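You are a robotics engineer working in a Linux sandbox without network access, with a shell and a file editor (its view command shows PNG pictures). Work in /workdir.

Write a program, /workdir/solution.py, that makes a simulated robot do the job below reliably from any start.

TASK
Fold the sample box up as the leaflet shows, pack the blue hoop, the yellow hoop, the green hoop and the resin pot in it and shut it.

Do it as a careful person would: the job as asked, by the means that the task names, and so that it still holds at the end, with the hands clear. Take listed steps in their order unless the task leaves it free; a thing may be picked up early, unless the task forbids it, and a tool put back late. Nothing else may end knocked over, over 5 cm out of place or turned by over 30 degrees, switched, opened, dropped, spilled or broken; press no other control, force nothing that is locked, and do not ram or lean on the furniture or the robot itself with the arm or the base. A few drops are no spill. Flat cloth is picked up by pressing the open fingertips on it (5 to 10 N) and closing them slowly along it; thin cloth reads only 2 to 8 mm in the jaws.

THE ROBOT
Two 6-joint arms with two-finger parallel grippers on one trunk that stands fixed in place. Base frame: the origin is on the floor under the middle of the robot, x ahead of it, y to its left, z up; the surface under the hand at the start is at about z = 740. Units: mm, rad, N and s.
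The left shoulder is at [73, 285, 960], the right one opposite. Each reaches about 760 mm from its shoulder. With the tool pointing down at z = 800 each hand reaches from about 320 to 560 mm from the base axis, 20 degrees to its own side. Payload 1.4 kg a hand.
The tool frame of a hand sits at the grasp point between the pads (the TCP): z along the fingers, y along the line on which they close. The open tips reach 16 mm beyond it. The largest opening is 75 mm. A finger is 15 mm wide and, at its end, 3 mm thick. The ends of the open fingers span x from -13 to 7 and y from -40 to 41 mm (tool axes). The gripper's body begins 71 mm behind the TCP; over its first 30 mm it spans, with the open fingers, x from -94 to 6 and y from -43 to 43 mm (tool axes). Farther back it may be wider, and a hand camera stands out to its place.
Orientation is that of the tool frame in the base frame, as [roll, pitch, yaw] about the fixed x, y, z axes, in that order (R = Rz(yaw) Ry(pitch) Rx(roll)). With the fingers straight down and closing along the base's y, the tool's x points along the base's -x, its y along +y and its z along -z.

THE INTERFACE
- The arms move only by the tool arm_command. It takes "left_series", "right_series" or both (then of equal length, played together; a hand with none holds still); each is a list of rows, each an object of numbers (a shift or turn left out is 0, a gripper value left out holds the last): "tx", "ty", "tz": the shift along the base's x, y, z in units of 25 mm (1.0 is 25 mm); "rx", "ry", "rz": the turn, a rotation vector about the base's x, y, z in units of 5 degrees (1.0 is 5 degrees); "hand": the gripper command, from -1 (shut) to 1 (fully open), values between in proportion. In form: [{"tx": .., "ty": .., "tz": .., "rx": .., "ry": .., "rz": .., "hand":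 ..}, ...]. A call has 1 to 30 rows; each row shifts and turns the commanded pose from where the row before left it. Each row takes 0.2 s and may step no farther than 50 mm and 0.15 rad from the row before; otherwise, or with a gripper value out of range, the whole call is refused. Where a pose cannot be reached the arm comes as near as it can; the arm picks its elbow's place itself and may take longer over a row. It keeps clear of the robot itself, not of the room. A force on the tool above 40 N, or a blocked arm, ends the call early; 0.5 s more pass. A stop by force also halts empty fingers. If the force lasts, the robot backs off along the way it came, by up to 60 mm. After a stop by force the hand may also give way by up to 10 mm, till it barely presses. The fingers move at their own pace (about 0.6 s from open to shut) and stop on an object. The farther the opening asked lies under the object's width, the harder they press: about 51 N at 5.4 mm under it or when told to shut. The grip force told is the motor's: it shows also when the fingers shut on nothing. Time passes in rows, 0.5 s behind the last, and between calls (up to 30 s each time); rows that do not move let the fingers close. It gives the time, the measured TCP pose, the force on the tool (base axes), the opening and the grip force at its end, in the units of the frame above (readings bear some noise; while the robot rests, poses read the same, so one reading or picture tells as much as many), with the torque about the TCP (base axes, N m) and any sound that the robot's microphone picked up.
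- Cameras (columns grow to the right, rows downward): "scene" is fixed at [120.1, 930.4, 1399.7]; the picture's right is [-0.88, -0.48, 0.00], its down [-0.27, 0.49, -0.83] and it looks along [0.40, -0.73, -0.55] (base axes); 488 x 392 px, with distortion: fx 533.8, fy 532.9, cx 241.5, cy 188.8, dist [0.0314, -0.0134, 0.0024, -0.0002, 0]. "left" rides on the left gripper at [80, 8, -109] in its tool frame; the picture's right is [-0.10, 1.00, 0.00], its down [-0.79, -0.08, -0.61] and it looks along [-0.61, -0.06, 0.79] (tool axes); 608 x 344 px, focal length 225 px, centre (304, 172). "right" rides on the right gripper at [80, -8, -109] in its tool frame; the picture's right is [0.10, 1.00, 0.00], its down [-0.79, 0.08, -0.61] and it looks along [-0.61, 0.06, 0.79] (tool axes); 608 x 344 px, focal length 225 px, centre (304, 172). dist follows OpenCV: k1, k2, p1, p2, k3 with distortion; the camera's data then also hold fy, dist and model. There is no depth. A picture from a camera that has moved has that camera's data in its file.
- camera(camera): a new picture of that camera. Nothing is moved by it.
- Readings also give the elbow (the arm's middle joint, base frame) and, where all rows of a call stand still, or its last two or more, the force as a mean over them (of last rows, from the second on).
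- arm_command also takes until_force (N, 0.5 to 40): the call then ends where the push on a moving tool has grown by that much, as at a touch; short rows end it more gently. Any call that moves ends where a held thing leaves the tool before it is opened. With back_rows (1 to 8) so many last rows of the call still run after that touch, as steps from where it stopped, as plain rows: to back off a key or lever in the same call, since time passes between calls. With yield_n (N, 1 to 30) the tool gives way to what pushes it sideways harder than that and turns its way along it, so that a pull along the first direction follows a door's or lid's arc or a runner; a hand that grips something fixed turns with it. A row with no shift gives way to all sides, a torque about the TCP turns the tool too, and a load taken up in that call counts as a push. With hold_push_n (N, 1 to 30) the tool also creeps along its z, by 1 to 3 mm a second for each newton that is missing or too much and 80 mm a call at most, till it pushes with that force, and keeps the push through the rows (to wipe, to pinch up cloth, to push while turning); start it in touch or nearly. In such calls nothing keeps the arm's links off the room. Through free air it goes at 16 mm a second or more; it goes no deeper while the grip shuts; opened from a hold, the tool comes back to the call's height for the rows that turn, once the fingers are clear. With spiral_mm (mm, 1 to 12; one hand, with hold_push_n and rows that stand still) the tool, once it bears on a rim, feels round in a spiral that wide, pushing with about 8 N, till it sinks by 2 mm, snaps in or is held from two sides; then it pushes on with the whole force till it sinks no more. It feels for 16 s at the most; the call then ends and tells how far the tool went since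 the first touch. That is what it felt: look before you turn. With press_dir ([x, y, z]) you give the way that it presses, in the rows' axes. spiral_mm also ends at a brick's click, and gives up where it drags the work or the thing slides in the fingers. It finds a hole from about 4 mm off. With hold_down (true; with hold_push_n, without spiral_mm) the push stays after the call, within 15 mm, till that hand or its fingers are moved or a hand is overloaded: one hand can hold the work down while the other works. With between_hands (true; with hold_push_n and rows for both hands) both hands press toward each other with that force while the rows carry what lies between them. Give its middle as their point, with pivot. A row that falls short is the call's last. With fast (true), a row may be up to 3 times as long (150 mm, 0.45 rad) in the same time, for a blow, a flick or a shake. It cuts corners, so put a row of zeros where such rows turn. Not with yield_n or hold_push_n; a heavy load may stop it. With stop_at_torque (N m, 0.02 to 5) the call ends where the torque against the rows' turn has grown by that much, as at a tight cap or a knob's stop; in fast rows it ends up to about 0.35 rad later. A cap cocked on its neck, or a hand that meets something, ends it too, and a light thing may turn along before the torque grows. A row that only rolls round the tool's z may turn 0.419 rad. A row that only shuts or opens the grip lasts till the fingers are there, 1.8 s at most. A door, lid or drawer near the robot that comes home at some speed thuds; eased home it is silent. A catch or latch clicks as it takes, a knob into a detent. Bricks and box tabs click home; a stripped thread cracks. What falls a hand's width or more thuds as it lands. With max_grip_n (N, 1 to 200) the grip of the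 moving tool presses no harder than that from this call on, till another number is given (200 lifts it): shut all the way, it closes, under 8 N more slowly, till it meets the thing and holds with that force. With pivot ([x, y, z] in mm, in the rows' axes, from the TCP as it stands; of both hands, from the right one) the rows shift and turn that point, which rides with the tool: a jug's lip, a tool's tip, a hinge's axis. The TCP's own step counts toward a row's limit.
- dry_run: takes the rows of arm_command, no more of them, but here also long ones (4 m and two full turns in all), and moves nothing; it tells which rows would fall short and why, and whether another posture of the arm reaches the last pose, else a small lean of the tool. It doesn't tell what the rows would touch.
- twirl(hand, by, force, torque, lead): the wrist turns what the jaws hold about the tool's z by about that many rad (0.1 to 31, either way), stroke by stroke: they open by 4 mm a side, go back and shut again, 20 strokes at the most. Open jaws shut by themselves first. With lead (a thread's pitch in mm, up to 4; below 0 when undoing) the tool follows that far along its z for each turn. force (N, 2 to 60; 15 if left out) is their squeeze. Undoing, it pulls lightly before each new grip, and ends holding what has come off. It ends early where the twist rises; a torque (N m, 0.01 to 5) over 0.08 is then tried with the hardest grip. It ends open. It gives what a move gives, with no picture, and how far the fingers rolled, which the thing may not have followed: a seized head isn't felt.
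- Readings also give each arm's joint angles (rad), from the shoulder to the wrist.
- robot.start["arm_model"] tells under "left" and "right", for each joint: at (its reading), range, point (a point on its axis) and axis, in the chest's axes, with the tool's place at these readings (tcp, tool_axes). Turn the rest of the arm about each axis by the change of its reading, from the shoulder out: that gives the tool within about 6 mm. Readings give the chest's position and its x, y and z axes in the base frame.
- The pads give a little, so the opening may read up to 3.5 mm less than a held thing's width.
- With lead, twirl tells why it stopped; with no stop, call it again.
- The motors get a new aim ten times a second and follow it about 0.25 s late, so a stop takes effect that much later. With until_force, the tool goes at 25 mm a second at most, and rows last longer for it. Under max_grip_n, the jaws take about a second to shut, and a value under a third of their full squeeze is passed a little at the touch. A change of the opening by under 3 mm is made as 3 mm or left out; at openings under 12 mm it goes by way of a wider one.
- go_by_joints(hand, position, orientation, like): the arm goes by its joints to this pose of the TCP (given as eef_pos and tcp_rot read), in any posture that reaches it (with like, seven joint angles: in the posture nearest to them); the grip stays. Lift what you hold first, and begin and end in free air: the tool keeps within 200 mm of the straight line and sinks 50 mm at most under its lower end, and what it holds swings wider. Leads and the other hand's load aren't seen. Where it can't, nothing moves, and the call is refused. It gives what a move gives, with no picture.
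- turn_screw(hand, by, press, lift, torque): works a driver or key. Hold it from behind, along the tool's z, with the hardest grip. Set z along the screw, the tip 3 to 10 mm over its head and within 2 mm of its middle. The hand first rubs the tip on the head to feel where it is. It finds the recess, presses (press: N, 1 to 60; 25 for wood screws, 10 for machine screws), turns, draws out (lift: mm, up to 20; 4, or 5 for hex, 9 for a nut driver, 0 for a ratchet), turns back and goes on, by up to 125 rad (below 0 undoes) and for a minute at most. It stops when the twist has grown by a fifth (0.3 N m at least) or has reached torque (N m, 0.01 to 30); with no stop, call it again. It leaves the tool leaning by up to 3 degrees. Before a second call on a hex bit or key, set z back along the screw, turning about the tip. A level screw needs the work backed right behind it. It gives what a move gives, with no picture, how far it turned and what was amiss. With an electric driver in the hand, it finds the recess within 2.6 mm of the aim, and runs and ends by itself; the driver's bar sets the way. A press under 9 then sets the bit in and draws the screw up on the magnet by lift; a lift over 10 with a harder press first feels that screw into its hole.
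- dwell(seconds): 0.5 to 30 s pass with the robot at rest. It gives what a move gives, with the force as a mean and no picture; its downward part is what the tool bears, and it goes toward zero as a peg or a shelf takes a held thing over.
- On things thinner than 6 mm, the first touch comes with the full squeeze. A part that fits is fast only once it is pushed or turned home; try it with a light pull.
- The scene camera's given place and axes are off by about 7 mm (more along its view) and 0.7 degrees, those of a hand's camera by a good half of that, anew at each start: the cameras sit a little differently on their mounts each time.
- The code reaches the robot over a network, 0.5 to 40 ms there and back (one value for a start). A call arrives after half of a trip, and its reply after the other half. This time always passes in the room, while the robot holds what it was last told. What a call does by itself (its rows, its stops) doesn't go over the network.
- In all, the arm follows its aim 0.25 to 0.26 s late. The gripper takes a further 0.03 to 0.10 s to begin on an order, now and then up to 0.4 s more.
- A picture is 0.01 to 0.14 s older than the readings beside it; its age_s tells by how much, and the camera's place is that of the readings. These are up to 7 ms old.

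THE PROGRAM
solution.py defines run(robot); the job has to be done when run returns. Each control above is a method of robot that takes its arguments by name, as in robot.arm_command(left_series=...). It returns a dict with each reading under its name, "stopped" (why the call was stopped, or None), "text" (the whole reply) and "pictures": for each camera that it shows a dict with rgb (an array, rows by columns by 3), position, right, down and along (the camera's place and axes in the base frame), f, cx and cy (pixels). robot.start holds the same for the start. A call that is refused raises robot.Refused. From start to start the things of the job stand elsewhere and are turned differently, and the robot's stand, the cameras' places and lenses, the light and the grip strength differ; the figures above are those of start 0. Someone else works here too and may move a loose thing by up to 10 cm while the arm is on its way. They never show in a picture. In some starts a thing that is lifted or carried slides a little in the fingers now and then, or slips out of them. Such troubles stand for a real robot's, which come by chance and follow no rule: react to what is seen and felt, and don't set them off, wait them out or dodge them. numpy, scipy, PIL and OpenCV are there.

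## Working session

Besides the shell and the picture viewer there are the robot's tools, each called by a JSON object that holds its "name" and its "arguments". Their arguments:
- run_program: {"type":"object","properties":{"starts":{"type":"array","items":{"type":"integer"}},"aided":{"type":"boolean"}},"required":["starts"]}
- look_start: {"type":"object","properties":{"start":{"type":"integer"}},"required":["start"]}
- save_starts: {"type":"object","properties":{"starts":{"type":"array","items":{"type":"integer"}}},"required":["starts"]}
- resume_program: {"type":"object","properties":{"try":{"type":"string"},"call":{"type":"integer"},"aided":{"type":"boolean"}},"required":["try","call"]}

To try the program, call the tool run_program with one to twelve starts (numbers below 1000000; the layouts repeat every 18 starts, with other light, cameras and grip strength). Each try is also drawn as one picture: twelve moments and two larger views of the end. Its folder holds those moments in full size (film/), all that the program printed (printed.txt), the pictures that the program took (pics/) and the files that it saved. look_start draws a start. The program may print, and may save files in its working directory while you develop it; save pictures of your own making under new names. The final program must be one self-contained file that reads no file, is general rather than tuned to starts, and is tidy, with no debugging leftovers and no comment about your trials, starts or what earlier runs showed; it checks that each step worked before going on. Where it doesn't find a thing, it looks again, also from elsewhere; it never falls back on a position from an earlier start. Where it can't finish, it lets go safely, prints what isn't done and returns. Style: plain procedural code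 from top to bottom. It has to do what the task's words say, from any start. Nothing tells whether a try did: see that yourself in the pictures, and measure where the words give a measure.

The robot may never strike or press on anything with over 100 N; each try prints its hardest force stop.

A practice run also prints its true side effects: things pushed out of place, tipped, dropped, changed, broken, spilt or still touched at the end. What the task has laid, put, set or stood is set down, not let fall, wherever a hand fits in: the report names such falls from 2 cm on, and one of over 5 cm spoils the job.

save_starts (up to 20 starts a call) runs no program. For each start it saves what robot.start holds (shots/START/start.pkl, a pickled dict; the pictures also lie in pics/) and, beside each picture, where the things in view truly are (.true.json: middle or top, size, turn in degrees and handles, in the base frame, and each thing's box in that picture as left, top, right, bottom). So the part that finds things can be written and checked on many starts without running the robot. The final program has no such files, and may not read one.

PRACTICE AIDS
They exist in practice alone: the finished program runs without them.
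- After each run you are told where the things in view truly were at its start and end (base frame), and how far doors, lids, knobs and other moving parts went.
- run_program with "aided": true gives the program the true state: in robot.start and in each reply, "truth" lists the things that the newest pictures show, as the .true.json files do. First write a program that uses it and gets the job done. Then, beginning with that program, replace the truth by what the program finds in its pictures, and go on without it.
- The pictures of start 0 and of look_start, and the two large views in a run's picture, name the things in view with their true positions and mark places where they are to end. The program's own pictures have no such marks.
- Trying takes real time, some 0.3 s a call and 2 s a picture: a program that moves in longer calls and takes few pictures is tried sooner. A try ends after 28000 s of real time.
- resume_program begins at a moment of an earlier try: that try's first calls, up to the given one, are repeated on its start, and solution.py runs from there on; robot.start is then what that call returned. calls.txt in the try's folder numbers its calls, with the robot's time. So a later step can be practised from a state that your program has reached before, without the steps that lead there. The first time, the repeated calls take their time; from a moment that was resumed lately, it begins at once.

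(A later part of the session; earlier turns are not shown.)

```bash
cd /workdir; sed -n 1,300p prim2.py
```

```text
from lib import *
from t9 import ikv
UP=np.array([0,0,1.]); OTHER={'left':'right','right':'left'}; ZERO=np.zeros(3)
def A(*x): return np.array(x,float)
def unit(v): v=np.array(v,float); return v/np.linalg.norm(v)
def setopen(h,o,**kw): return grip(h,o/37.5-1,**kw)
def locate():
    b=S['truth']['sample box']; setbox(b['centre'],b['yaw']+90)
def angle(n): return S['truth'][n]['now']
def look(h,say=True):
    pic(h); locate()
    if say: ang()
def go(h,way,**kw):
    """waypoints (tip,R,force,opening) in the box frame"""
    B=S['B'][1]; kw.setdefault('say',False)
    return path(h,[(W(*w[0]),B@w[1],(np.reshape(w[2] if len(w)>2 else ZERO,(-1,3))@B.T).ravel(),*w[3:]) for w in way],**kw)
def at(h): p,R=now(h); return tobox(p),S['B'][1].T@R
def aim(h): p,R=S['aim'][h]; return tobox(p),S['B'][1].T@R
def grid():
    out=[]
    for t in range(0,61,5):
        for az in np.linspace(0,360,max(1,int(np.sin(t*D)*72)),endpoint=False):
            L=ex(np.array([np.sin(az*D),-np.cos(az*D),0])*t*D)
            out+=[L@rz(r*D)@DOWN for r in range(0,360,10)]
    return np.array(out)
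GRID=grid()
CORN=np.array([[-4.5,-2,0],[-4.5,2,0],[4,-2,0],[4,2,0]])
def support(R,n): return (CORN@R.T@n).max()
def shape(o):
    P=[]
    for s in (8,18,30,44,58,72,87):
        t=1+.1*s
        P+=[(x,g*(o/2+t),16-s,t) for g in (1,-1) for x in np.linspace(6.5-t,-2-.95*s+t,2+s//22)]
    P+=[(x,y,-88,18) for x in (-78,-44,-10) for y in (-36,0,36)]+[(-44,0,z,36) for z in (-120,-166)]+[(80,0,-109,22),(50,0,-115,12),(22,0,-118,12)]
    P=np.array(P,float); P[:,:3]-=TIP; return P
def spheres(h,p,R,o=0):
    """base-frame spheres of the arm with its tip at the box-frame pose"""
    p,R=W(*p),S['B'][1]@R; P=shape(o); s,e,w,c=fk(h,want(h,p,R),True)[2]
    arm=[np.r_[a+(b-a)*k+S['cal'][h][6:9],38] for a,b,n in ((c,w,2),(w,e,6),(e,s,5)) for k in np.arange(1,n+1)/n]
    return np.vstack([np.c_[p+P[:,:3]@R.T,P[:,3]],arm])
from scipy.spatial.distance import cdist
from scipy.spatial import cKDTree
def gap(X,Y):
    big=X[X[:,3]>9]
    g=min((big[:,2]-big[:,3]).min()-740,(np.hypot(np.maximum(0,X[:,0]-156),np.maximum(0,X[:,2]-850))-X[:,3]).min())
    return min(g,(cdist(X[:,:3],Y[:,:3])-X[:,3:]-Y[:,3]).min(initial=99))
def best(h,P,R,cost,avoid=(),o=0,need=.15,room=15):
    """P (n,k,3), R (n,k,3,3): n ways of k poses each; the cheapest that is in reach and clear"""
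    c=S['cal'][h]; O,B=S['B']; n=len(cost); k=max(P.shape[-2],R.shape[-3]); P=np.broadcast_to(P,(n,k,3)); R=np.broadcast_to(R,(n,k,3,3))
    ix=np.argsort(cost)[:8000]; Rs=B@R[ix]
    q=ikv(h,O+P[ix]@B.T-c[6:9]-Rs@TIP,Rs)[0]-c[:6]*D
    m=np.minimum(np.minimum(q-LO,HI-q).min(-1),(q[...,2]-BEND)/2-.1).min(1)
    sc=cost[ix]+300*np.maximum(0,need-m)+1000*(m<0); top=(1e9,); avoid=np.vstack([np.zeros((0,4)),*avoid])
    if len(avoid):
        Z=shape(o)[-15:]; Y=avoid[avoid[:,3]>7]; jj=np.argsort(sc)[:3000]
        C=(O+P[ix[jj]]@B.T)[:,:,None]+np.einsum('nkij,sj->nksi',Rs[jj],Z[:,:3])
        g=(cKDTree(Y[:,:3]).query(C,k=1)); g=np.min([(cdist(C.reshape(-1,3),y[None,:3]).reshape(C.shape[:3])-y[3]-Z[:,3]).min((1,2)) for y in Y[np.unique(g[1])]],0)
        pre=sc+1e4; pre[jj]=sc[jj]+2*np.maximum(0,room-g)+3*np.maximum(0,8-g)
    else: pre=sc
    for j in np.argsort(pre)[:300]:
        if pre[j]>top[0]: break
        X=np.vstack([spheres(h,p,r,o) for p,r in zip(P[ix[j]],R[ix[j]])]); g=gap(X,avoid)
        s=sc[j]+2*max(0,room-g)+3*max(0,8-g)
        if s<top[0]: top=(s,j,g,X)
    s,j,g,X=top; Rb=R[ix[j],0]
    S['pick']=f'{h[0]} cost {s:.0f} m {m[j]:.2f} gap {g:.0f} z {deg(Rb[:2,2]).round()} cam {np.degrees(np.arctan2(Rb[1,0],Rb[0,0])):.0f}'
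    return ix[j],X,s
def deg(x): return np.degrees(np.arcsin(np.clip(x,-1,1)))
STIFF=GRID@unit([46,0,182])
def body(h): return spheres(h,*aim(h),S['last'][h+'_opening'])
def goto(h,P,R,o=0,z=75):
    p,Q=aim(h)
    if p[2]<z-10: go(h,[(A(p[0],p[1],z),Q)])
    travel(h,W(P[0],P[1],z),S['B'][1]@R,o)
def touch(h,P,R):
    """lower the tip on to P; gives how much higher than expected it met something"""
    go(h,[(P+UP*8,R)],free=True,step=15); go(h,[(P-UP*6,R)],until_force=3,step=3)
    return at(h)[0][2]-P[2]
def holdplan(h,spots,avoid):
    out=[]
    for P in spots:
        P=A(*P,2.8); i,X,s=best(h,A(P,P+UP*75),GRID[:,None],np.degrees(np.arccos(-STIFF[:,2]))*.5,avoid,need=.2,room=30); out.append((s,P,GRID[i],X,S['pick']))
    s,P,R,X,t=min(out,key=lambda x:x[0]); S['cost']=s; return P,R
def hold(h,P,R,N=22):
    goto(h,P,R); touch(h,P+UP*support(R,-UP),R); go(h,[(at(h)[0],R,-UP*N)])
def letgo(h,z=75):
    p,R=at(h); p[2]=aim(h)[0][2]; go(h,[(p+UP*5,R)],step=5); go(h,[(A(*p[:2],z),R)])
PAN={'left side':((0,86.5),(0,1),48.5),'right side':((0,-86.5),(0,-1),48.5),'inner wall':((-123.8,0),(-1,0),47.5),'left lid wing':((195,81.7),(0,1),40.3),'right lid wing':((195,-81.7),(0,-1),40.3),'lid flap':((245.4,0),(1,0),38.8)}
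def panel(name):
    O,e,L=PAN[name]; O=np.r_[O,1.4]; e=np.r_[e,0.]
    return O,e,L,lambda t:e*np.cos(t*D)+UP*np.sin(t*D)
def span(I,T,s,lam):
    c=unit(T-I); z=unit(-UP+c*c[2]); R=np.array([np.cross(s*c,z),s*c,z]).T@ry(-lam*D)
    return (I+T)/2+R@[-4*np.sign(lam),0,0],R
def tell(h,how,t):
    p,R=at(h); p=p+R@[4*np.sign(how[1]),0,0]; o=S['last'][h+'_opening']; d=R[:,1]*how[0]*o/2
    print(t,p-d,p+d,o,S['B'][1].T@S['last'][h+'_wrist_force'])
def liftplan(h,name,avoid=(),roll=32,X=16):
    O,e,L,ray=panel(name); I=O-X*e+UP*1.4; opts=[(s,lam) for s in (1,-1) for lam in range(-15,36,5)]; wide=X+L+9
    ways=[[span(I+UP*z,I+UP*z+o*ray(t),s,lam) for z,o,t in ((0,wide,-2.5),(0,wide-12,roll),(70,wide,0))] for s,lam in opts]
    i,Y,c=best(h,A(*[[p for p,_ in w] for w in ways]),A(*[[r for _,r in w] for w in ways]),A(*[abs(l-14)*.4 for _,l in opts]),avoid,70); print('lift',S['pick'])
    S['cost']=c; return opts[i],Y
def lift(h,name,how,roll=32,X=16,cycles=3):
    O,e,L,ray=panel(name); I=O-X*e+UP*1.4; F=-UP*18; wide=X+L+9; t0=-2.8
    at_=lambda o,t,z=0:span(I+UP*z,I+UP*z+o*ray(t),*how)
    goto(h,*at_(wide,t0),wide); look(h,False)
    I[2]+=touch(h,*at_(wide,t0))
    go(h,[(*at_(wide,t0),F)])
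    for c in range(cycles):
        d=(0,11,17,20)[c]; gap=lambda t:X*np.cos(t*D)+np.sqrt(L*L-(d+X*np.sin(t*D))**2)
        go(h,[(*at_(gap(0),t0),F)],hand=25/37.5-1,max_grip_n=12); o=setopen(h,25,max_grip_n=12)[h+'_opening']
        chord=lambda t:o+gap(t)-gap(0)
        r=go(h,[(*at_(chord(t),t),F) for t in np.r_[-2.2,-1.6,-1,0,2,4,np.arange(roll,5,-3.5)[::-1]]],step=4)
        print('lifted',o,r[h+'_opening'],f'want {chord(roll):.1f} roll {deg(at(h)[1][2,1]):.1f}',r['stopped'],end=' '); ang()
        go(h,[(*at_(chord(t),t),F) for t in np.arange(roll,14,-4)],step=4)
        go(h,[(*at_(wide,16),F,wide)]+[(*at_(wide,t),F) for t in (16,8,t0) if c<cycles-1],step=3,max_grip_n=200)
    go(h,[(*at_(wide,16,6),ZERO),at_(wide,16,70)],step=12)
def sweepplan(h,name,avoid=(),alpha=24):
    O,e,L,ray=panel(name); a=np.cross(e,UP)
    i,X,c=best(h,A(O+L*ray(0),O+L*ray(60),O+32*ray(136),O+L*e+UP*75),GRID[:,None],abs(deg(-STIFF@e)-alpha)+.3*abs(deg(STIFF@a))+.7*abs(deg(GRID[:,:,1]@a)),avoid)
    S['cost']=c; return GRID[i],X
def sweep(h,name,R,goal,a0,H=3):
    O,e,L,ray=panel(name); low=support(R,-UP); z=R[:,2]
    goto(h,O+(L+12)*e,R); look(h,False); r=L-13
    def edge(t,x=0):
        d=min(12,(L*np.sin(a0*D)-low-2.5)/-z[2])-(t>a0)
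        return O+L*ray(t)+d*z+e*(support(R,-e)+.2*d+1+x)
    go(h,[(edge(a0,10)-z*15,R)],free=True); go(h,[(edge(a0,10),R)],free=True)
    def face(t):
        m=ray(t+90); return O+r*ray(t)-m*(1.4+support(R,m)),R,m*(2+t/50)
    go(h,[(edge(a0),R,-e*H)]+[(edge(t),R,-e*H) for t in np.arange(76,a0+4,-8)[::-1]],step=3,say=True)
    go(h,[face(t) for t in np.arange(goal,89,-11)[::-1]],step=4,say=True)
    if goal>170: go(h,[(face(goal)[0],R,-UP*13)],say=True)
    go(h,[(face(t)[0]+UP*3,R) for t in (135,110,85) if t<goal]+[(O+35*e+UP*40,R),(O+35*e+UP*75,R)],step=8)
def hinge(side,end,sa):
    """ear: hinge foot, hinge direction, flat direction, inward direction"""
    up=A(0,side*np.cos(sa*D),np.sin(sa*D)); return A(end*65.7,side*86.5,1.4),up,A(end,0,0),A(0,-side*np.sin(sa*D),np.cos(sa*D))
def earname(side,end): return f"{'left' if side>0 else 'right'} {'back' if end>0 else 'front'} ear"
def blade(s):
    """corners of the finger on +y, at its tip and s farther up, from the middle of its tip"""
    return A(*[(x,y,-t) for t in (0,s) for x in (-4.5-.95*t,4) for y in (-1,1+.2*t)])
def twistway(side,end,s,lam,b0,b1):
    out=[]
    for b in np.linspace(b0,b1,9):
        O,up,f,n=hinge(side,end,np.interp(b,(-5,20),(90,84))); d=f*np.cos(b*D)+n*np.sin(b*D); m=s*np.cross(up,d)
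        R=ex(np.cross(-up,d)*lam*D)@np.array([np.cross(m,-up),m,-up]).T; out.append((O+22*up+d*(38+.3*lam-5*(R[:,0]@d)*-1),R))
    return out
def twistplan(h,side,end,b0,avoid=()):
    opts=[(s,lam,b0,b1) for s in (1,-1) for lam in range(-20,31,5) for b1 in (60,70,80,90)]; ways=[twistway(side,end,*o)[::4] for o in opts]
    i,X,c=best(h,A(*[[w[0] for w in x] for x in ways]),A(*[[w[1] for w in x] for x in ways]),A(*[abs(o[1])*.3+(90-o[3])*.4 for o in opts]),avoid,50); print('twist',opts[i],S['pick'])
    return twistway(side,end,*opts[i]),X
def twist(h,way):
    P,R=way[0]; goto(h,P-R[:,2]*45,R,50); look(h,False)
    go(h,[(P-R[:,2]*40,R),(P,R)],free=True,step=15); print(setopen(h,0,max_grip_n=25)[h+'_opening'])
    go(h,way[1:5],step=5,say=True); go(h,way[5:],step=5,say=True)
    go(h,way[-2:-5:-1],step=8); P,R=aim(h); setopen(h,40,max_grip_n=200); go(h,[(P+UP*55,R)],say=True)
def earway(side,end,s,lam,r=38,hh=30):
    def point(b,o,back=0):
        O,up,f,n=hinge(side,end,np.interp(b,(20,60,120,165),(84,78,80,91)) if back>=0 else 91); R=ex(np.cross(-up,[1,0,0])*lam*D)@np.array([np.cross(s*n,-up),s*n,-up]).T
        pts=(blade(15/np.cos(lam*D))*[1,s,1])@R.T; pts-=np.outer(pts@up,up)
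        d=f*np.cos(b*D)+n*np.sin(b*D); m=n*np.cos(b*D)-f*np.sin(b*D)
        w=np.exp(pts@(m-.5*d*(b<45))/2); mid=w@pts/w.sum()
        return O+hh*up+r*d-mid-m*(1.4+back+((pts-mid)@m).max())-n*(o/2+1),R,(back==0)*(m*b/50*(b<=120)-f*(b>120)*3*np.sin(b*D)),o
    return point
def earplan(h,side,end,avoid=()):
    opts=[(s,lam) for s in (1,-1) for lam in range(-10,36,5)]
    ways=[[earway(side,end,*o)(b,56) for b in (0,0,90,160)] for o in opts]; P=A(*[[w[0] for w in x] for x in ways]); R=A(*[[w[1] for w in x] for x in ways]); P[:,0,2]=75
    i,X,c=best(h,P,R,A(*[abs(lam-(24 if end<0 else 10))*.5 for s,lam in opts]),avoid,56); print('ear',opts[i],S['pick'])
    return earway(side,end,*opts[i]),X
def ear(h,point):
    P,R=point(0,56,3)[:2]
    goto(h,P-R[:,2]*40,R,56); look(h,False)
    go(h,[(P-R[:,2]*35,R),(P,R)],free=True,step=15)
    go(h,[point(b,56) for b in range(15,106,15)],step=5,say=True)
    go(h,[point(b,o) for b,o in ((120,45),(135,36),(150,27),(165,17),(172,12))],step=4,say=True)
    go(h,[point(b,o,-.1) for b,o in ((150,25),(135,33),(120,39),(100,44),(70,44))]+[(point(70,44,-.1)[0]+UP*45,R)],step=6)
def slide(h,to):
    """drag the box to the base-frame place"""
    d=np.r_[tobox(np.r_[to,740])[:2],0]; P=A(0,0,2.8)
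    i,X,c=best(h,A(P,P+d,P+UP*75),GRID[:,None],np.degrees(np.arccos(-STIFF[:,2]))*.5,[body(OTHER[h])],need=.2); R=GRID[i]; print('slide',S['pick'])
    hold(h,P,R,10); p=aim(h)[0]; F=-UP*10+unit(d)*3.3
    go(h,[(p,R,F),(p+d,R,F),(p+d,R,-UP*10)],step=8,say=True); letgo(h); look(h)

def moved(to,k):
    """the box-frame turn and shift that take the box k of the way to the base-frame pose"""
    return rz(k*(to[2]-S['yaw'])*D),k*tobox(A(to[0],to[1],740))
def carry(to,sa):
    out=[]
    for h in SG:
        opts=[]
        for side in (1,-1):
            O,up,f,n=hinge(side,1,sa); P=O*[0,1,1]+28*up
            for lean in ((0,) if sa>85 else (8,16,90-sa)):
                _,up,f,n=hinge(side,1,90-lean)
                opts+=[(P+UP*0,ex(n*lam*D)@np.array([np.cross(s*n,-up),s*n,-up]).T,abs(lam)*.2+(90-sa-lean)*.5) for s in (1,-1) for lam in range(-30,31,10)]
        M=[moved(to,k) for k in (0,0,.5,1,1)]; up=A(60,0,0,0,60)
        P=A(*[[Q@p+t+UP*z for (Q,t),z in zip(M,up)] for p,R,c in opts]); R=A(*[[Q@R for Q,t in M] for p,R,c in opts])
        i,X,c=best(h,P,R,A(*[o[2] for o in opts]),(),30); out.append((c,h,opts[i],X,S['pick']))
    c,h,(P,R,_),X,t=min(out,key=lambda x:x[0]); print('carry',P,t)
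    park(OTHER[h])
    goto(h,P-R[:,2]*45,R,36); look(h,False)
    go(h,[(P-R[:,2]*35,R),(P,R)],free=True,step=15); r=setopen(h,0,max_grip_n=15); print('pinch',r[h+'_opening'])
    go(h,[(Q@P+t,Q@R) for Q,t in (moved(to,k) for k in np.linspace(.1,1,10))],step=15,free=True)
    p,Q=aim(h); setopen(h,30,max_grip_n=200); go(h,[(p-Q[:,2]*50,Q)]); look(h)
def park(h):
    p,R=S['aim'][h]
    if p[2]<860: path(h,[(A(p[0],p[1],860),R)],say=False)
    travel(h,A(300,-330*SG[h],930),DOWN)
def chain(a,t,r):
    """a point of the inner wall at t degrees, the front wall being at a, and the way its outer face is pushed"""
    ray=lambda t:A(-np.cos(t*D),0,np.sin(t*D))
    return A(-69.1,0,1.4)+47.9*ray(a)+6.8*ray(a+.25*(t-a))+r*ray(t),ray(t+90)
def wallway(s,lam,a0=15):
    e=A(-1,0,0); frame=lambda t:ry(-t*D)@ex(A(lam*D,0,0))@np.array([np.cross(s*-e,-UP),s*-e,-UP]).T
    R=frame(24); z=R[:,2]; d=lambda t:np.interp(t,(50,76),((47.5*np.sin(a0*D)-support(R,-UP)-2)/-z[2],10))
    edge=lambda t,x=0:chain(0,t,47.5)[0]+d(t)*z+e*(support(R,-e)+.2*d(t)+1+x)
    out=[(edge(a0,10)-z*15,R,ZERO,0),(edge(a0,10),R,ZERO,0)]+[(edge(t),R,-e*3,0) for t in np.linspace(a0,76,8)]
    for a,t,tilt,o in ((8,84,24,0),(16,94,20,20),(30,110,14,42),(50,125,8,55),(70,143,3,55),(87,162,0,55),(93,175,0,55),(94,186,0,55),(94,198,0,52),(92,214,0,45),(90,230,0,35),(90,245,0,26),(90,257,0,19)):
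        R=frame(tilt); P,m=chain(a,t,36)
        out.append((P-m*(1.4+(blade(0)@R.T@m).max())-s*R[:,1]*(o/2+1),R,m*2.5*(t<200),o))
    return out
def wallplan(h,avoid=()):
    opts=[(s,lam) for s in (1,-1) for lam in range(-30,31,5)]; ways=[wallway(*o)[1::3] for o in opts]
    i,X,c=best(h,A(*[[w[0] for w in x] for x in ways]),A(*[[w[1] for w in x] for x in ways]),A(*[abs(lam)*.5 for s,lam in opts]),avoid,50); print('wall',opts[i],S['pick'])
    return wallway(*opts[i]),X
def wall(h,way):
    goto(h,*way[0][:2]); look(h,False)
    go(h,way[:1],free=True); go(h,way[1:2],free=True)
    for i,j in ((2,10),(10,14),(14,16),(16,17),(17,19),(19,20),(20,21),(21,23)): go(h,way[i:j],step=3 if i==2 else 4,say=True)
    pic('scene'); pic(h); save('straddle')
    for g in (8,15,25): print(setopen(h,0,max_grip_n=g)[h+'_opening'],end=' '); ang()
    save('squeezed')

def nudge(h,side):
    """push a side upright from outside"""
    O,e,L,ray=panel('left side' if side>0 else 'right side'); R,X=sweepplan(h,'left side' if side>0 else 'right side')
    face=lambda t:(O+36*ray(t)-ray(t+90)*(1.4+support(R,ray(t+90))),R)
    goto(h,*face(55),z=90); hold(OTHER[h],*holdplan(OTHER[h],[(0,-side*50)],[X]))
    go(h,[face(55)],free=True); go(h,[face(93),face(93),face(60),(face(60)[0]+UP*60,R)],step=5); letgo(OTHER[h]); park(OTHER[h]); park(h)
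def fine(*n): print(*[f"{k}={S['truth'][k]['now']}" for k in n if k in S['truth']])
def sounds(r): return [l for l in r['text'].split('\n') if 'click' in l or 'sound' in l]

def crease(name,goal,spots,cycles=2):
    out=[]
    for h in SG:
        R,X=sweepplan(h,name); c=S['cost']; H=holdplan(OTHER[h],spots,[X]); out.append((c+S['cost'],h,R,H))
    c,h,R,H=min(out,key=lambda x:x[0]); g=OTHER[h]
    how,X=liftplan(h,name,[body(g)],32,7); lift(h,name,how,32,7,cycles); look(h); a0=angle(name) if name in S['truth'] else 13
    O,e,L,ray=panel(name); goto(h,O+(L+12)*e,R); hold(g,*H)
    sweep(h,name,R,goal,min(a0,15)-1); letgo(g); park(g); look(h); park(h)
def wallway2(s,lam,v,a0=15):
    return [(P+A(0,v,0),R,F,o) for P,R,F,o in wallway(s,lam,a0)]
def pressplan(g,v,avoid):
    P=A(-62.8,v,54); z=GRID[:,:,2]
    i,X,c=best(g,A(P,P+UP*20),GRID[:,None],abs(deg(z[:,0]))+.2*abs(deg(z[:,1]))+.4*np.degrees(np.arccos(-STIFF[:,2])),avoid,4,need=.25,room=20)
    return c,P,GRID[i],S['pick']
def wallplan2(h,a0=15):
    out=[]
    for v in (-55,-25,25,55):
        opts=[(s,lam,v,a0) for s in (1,-1) for lam in range(-30,31,10)]; ways=[wallway2(*o)[1::3] for o in opts]
        i,X,c=best(h,A(*[[w[0] for w in x] for x in ways]),A(*[[w[1] for w in x] for x in ways]),A(*[abs(o[1])*.3 for o in opts]),(),50); t=S['pick']
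        if c>200: continue
        way=wallway2(*opts[i]); Y=spheres(h,A(-65,v,22),way[-1][1],9)
        for w in (45,70):
            p=pressplan(OTHER[h],-np.sign(v)*w,[Y]); out.append((c+p[0],way,X,p[1],p[2],f'{opts[i][:3]} {t} / {p[1][1]} {p[3]}'))
    return min(out,key=lambda x:x[0],default=(999,0,0,0,0,''))
def tabs(r,h):
    print(r[h+'_opening'],r[h+'_wrist_force'],at(h)[0],sounds(r),end=' '); pic('scene'); a=[angle(n) if n in S['truth'] else 0 for n in ('front wall','wall top','inner wall')]; c=np.cumsum(a)*D
    print(a,'tab u %.2f z %.2f'%(-69.1-np.cos(c)@[47.9,6.8,50.5],1.4+np.sin(c)@[47.9,6.8,50.5]))
def wall2(h,way):
    P,R=way[1][:2]; Q=A(P[0]-4,P[1],support(R,-UP)); dz=touch(h,Q,R); print('dz',dz); way=[(P+UP*dz,*x) for P,*x in way]
    go(h,[(Q+UP*(dz+4),R),way[1]],step=4)
    for i,j in ((2,10),(10,14),(14,17),(17,20),(20,23)): go(h,way[i:j],step=3 if i==2 else 4,say=True)
    tabs(setopen(h,0,max_grip_n=40),h); tabs(setopen(h,0,max_grip_n=6),h)
def lift(h,name,how,rolls=(36,40,40),X=7,say=True):
    O,e,L,ray=panel(name); I=O-X*e+UP*1.4; F=-UP*20; o=X+L+9; t0=-2.8
    at_=lambda o,t,z=0:span(I+UP*z,I+UP*z+o*ray(t),*how)
    goto(h,*at_(o,t0),o); look(h,False)
    I[2]+=touch(h,*at_(o,t0))
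    go(h,[(*at_(o,t0),F*.8)])
    for c,roll in enumerate(rolls):
        go(h,[(*at_(o-7,t0),F*.8)],hand=25/37.5-1,max_grip_n=10); o=setopen(h,25,max_grip_n=10)[h+'_opening']; log=[o]
        steps=np.r_[-2.2,-1.4,0,2,4,np.arange(roll,5,-3.5)[::-1]]
        for part in np.array_split(steps,3):
            o=go(h,[(*at_(o,t),F) for t in part],hand=(o-3.2)/37.5-1,step=4,max_grip_n=10)[h+'_opening']; log+=[o,round((S['B'][1].T@S['last'][h+'_wrist_force'])[2])]
        if say: print('lifted',log,f'roll {deg(at(h)[1][2,1]):.1f}',end=' '); ang()
        go(h,[(*at_(o,t),F) for t in np.arange(roll,14,-4)],step=4); o+=7
        go(h,[(*at_(o,14),F*.6,o)]+[(*at_(o,t),F*.7) for t in (14,6,t0) if c<len(rolls)-1],step=3,max_grip_n=200)
    go(h,[(*at_(o,14,6),ZERO),at_(o,14,70)],step=12)
def hold(h,P,R,N=27):
    goto(h,P,R); dz=touch(h,P+UP*support(R,-UP),R); r=go(h,[(at(h)[0],R,-UP*N)]); print('held dz %.1f'%dz,r[h+'_wrist_force'],r['stopped'])
def sweep(h,name,R,goal,a0,H=3):
    O,e,L,ray=panel(name); low=support(R,-UP); z=R[:,2]; r=L-13
    d=lambda t:np.interp(t,(50,76),(min(12,(L*np.sin(a0*D)-low)/-z[2]),12))
    edge=lambda t,x=0:O+L*ray(t)+d(t)*z+e*(support(R,-e)+.2*d(t)+1+x)
    Q=edge(a0,10); Q[2]=low; dz=touch(h,Q,R); O=O+UP*dz; print('dz',dz)
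    go(h,[(edge(a0,10)+UP*2,R),(edge(a0,6),R)],step=4)
    def face(t):
        m=ray(t+90); return O+r*ray(t)-m*(1.4+support(R,m)),R,m*(2+t/50)
    go(h,[(edge(a0),R,-e*H)]+[(edge(t),R,-e*H) for t in np.arange(76,a0+4,-8)[::-1]],step=3,say=True)
```

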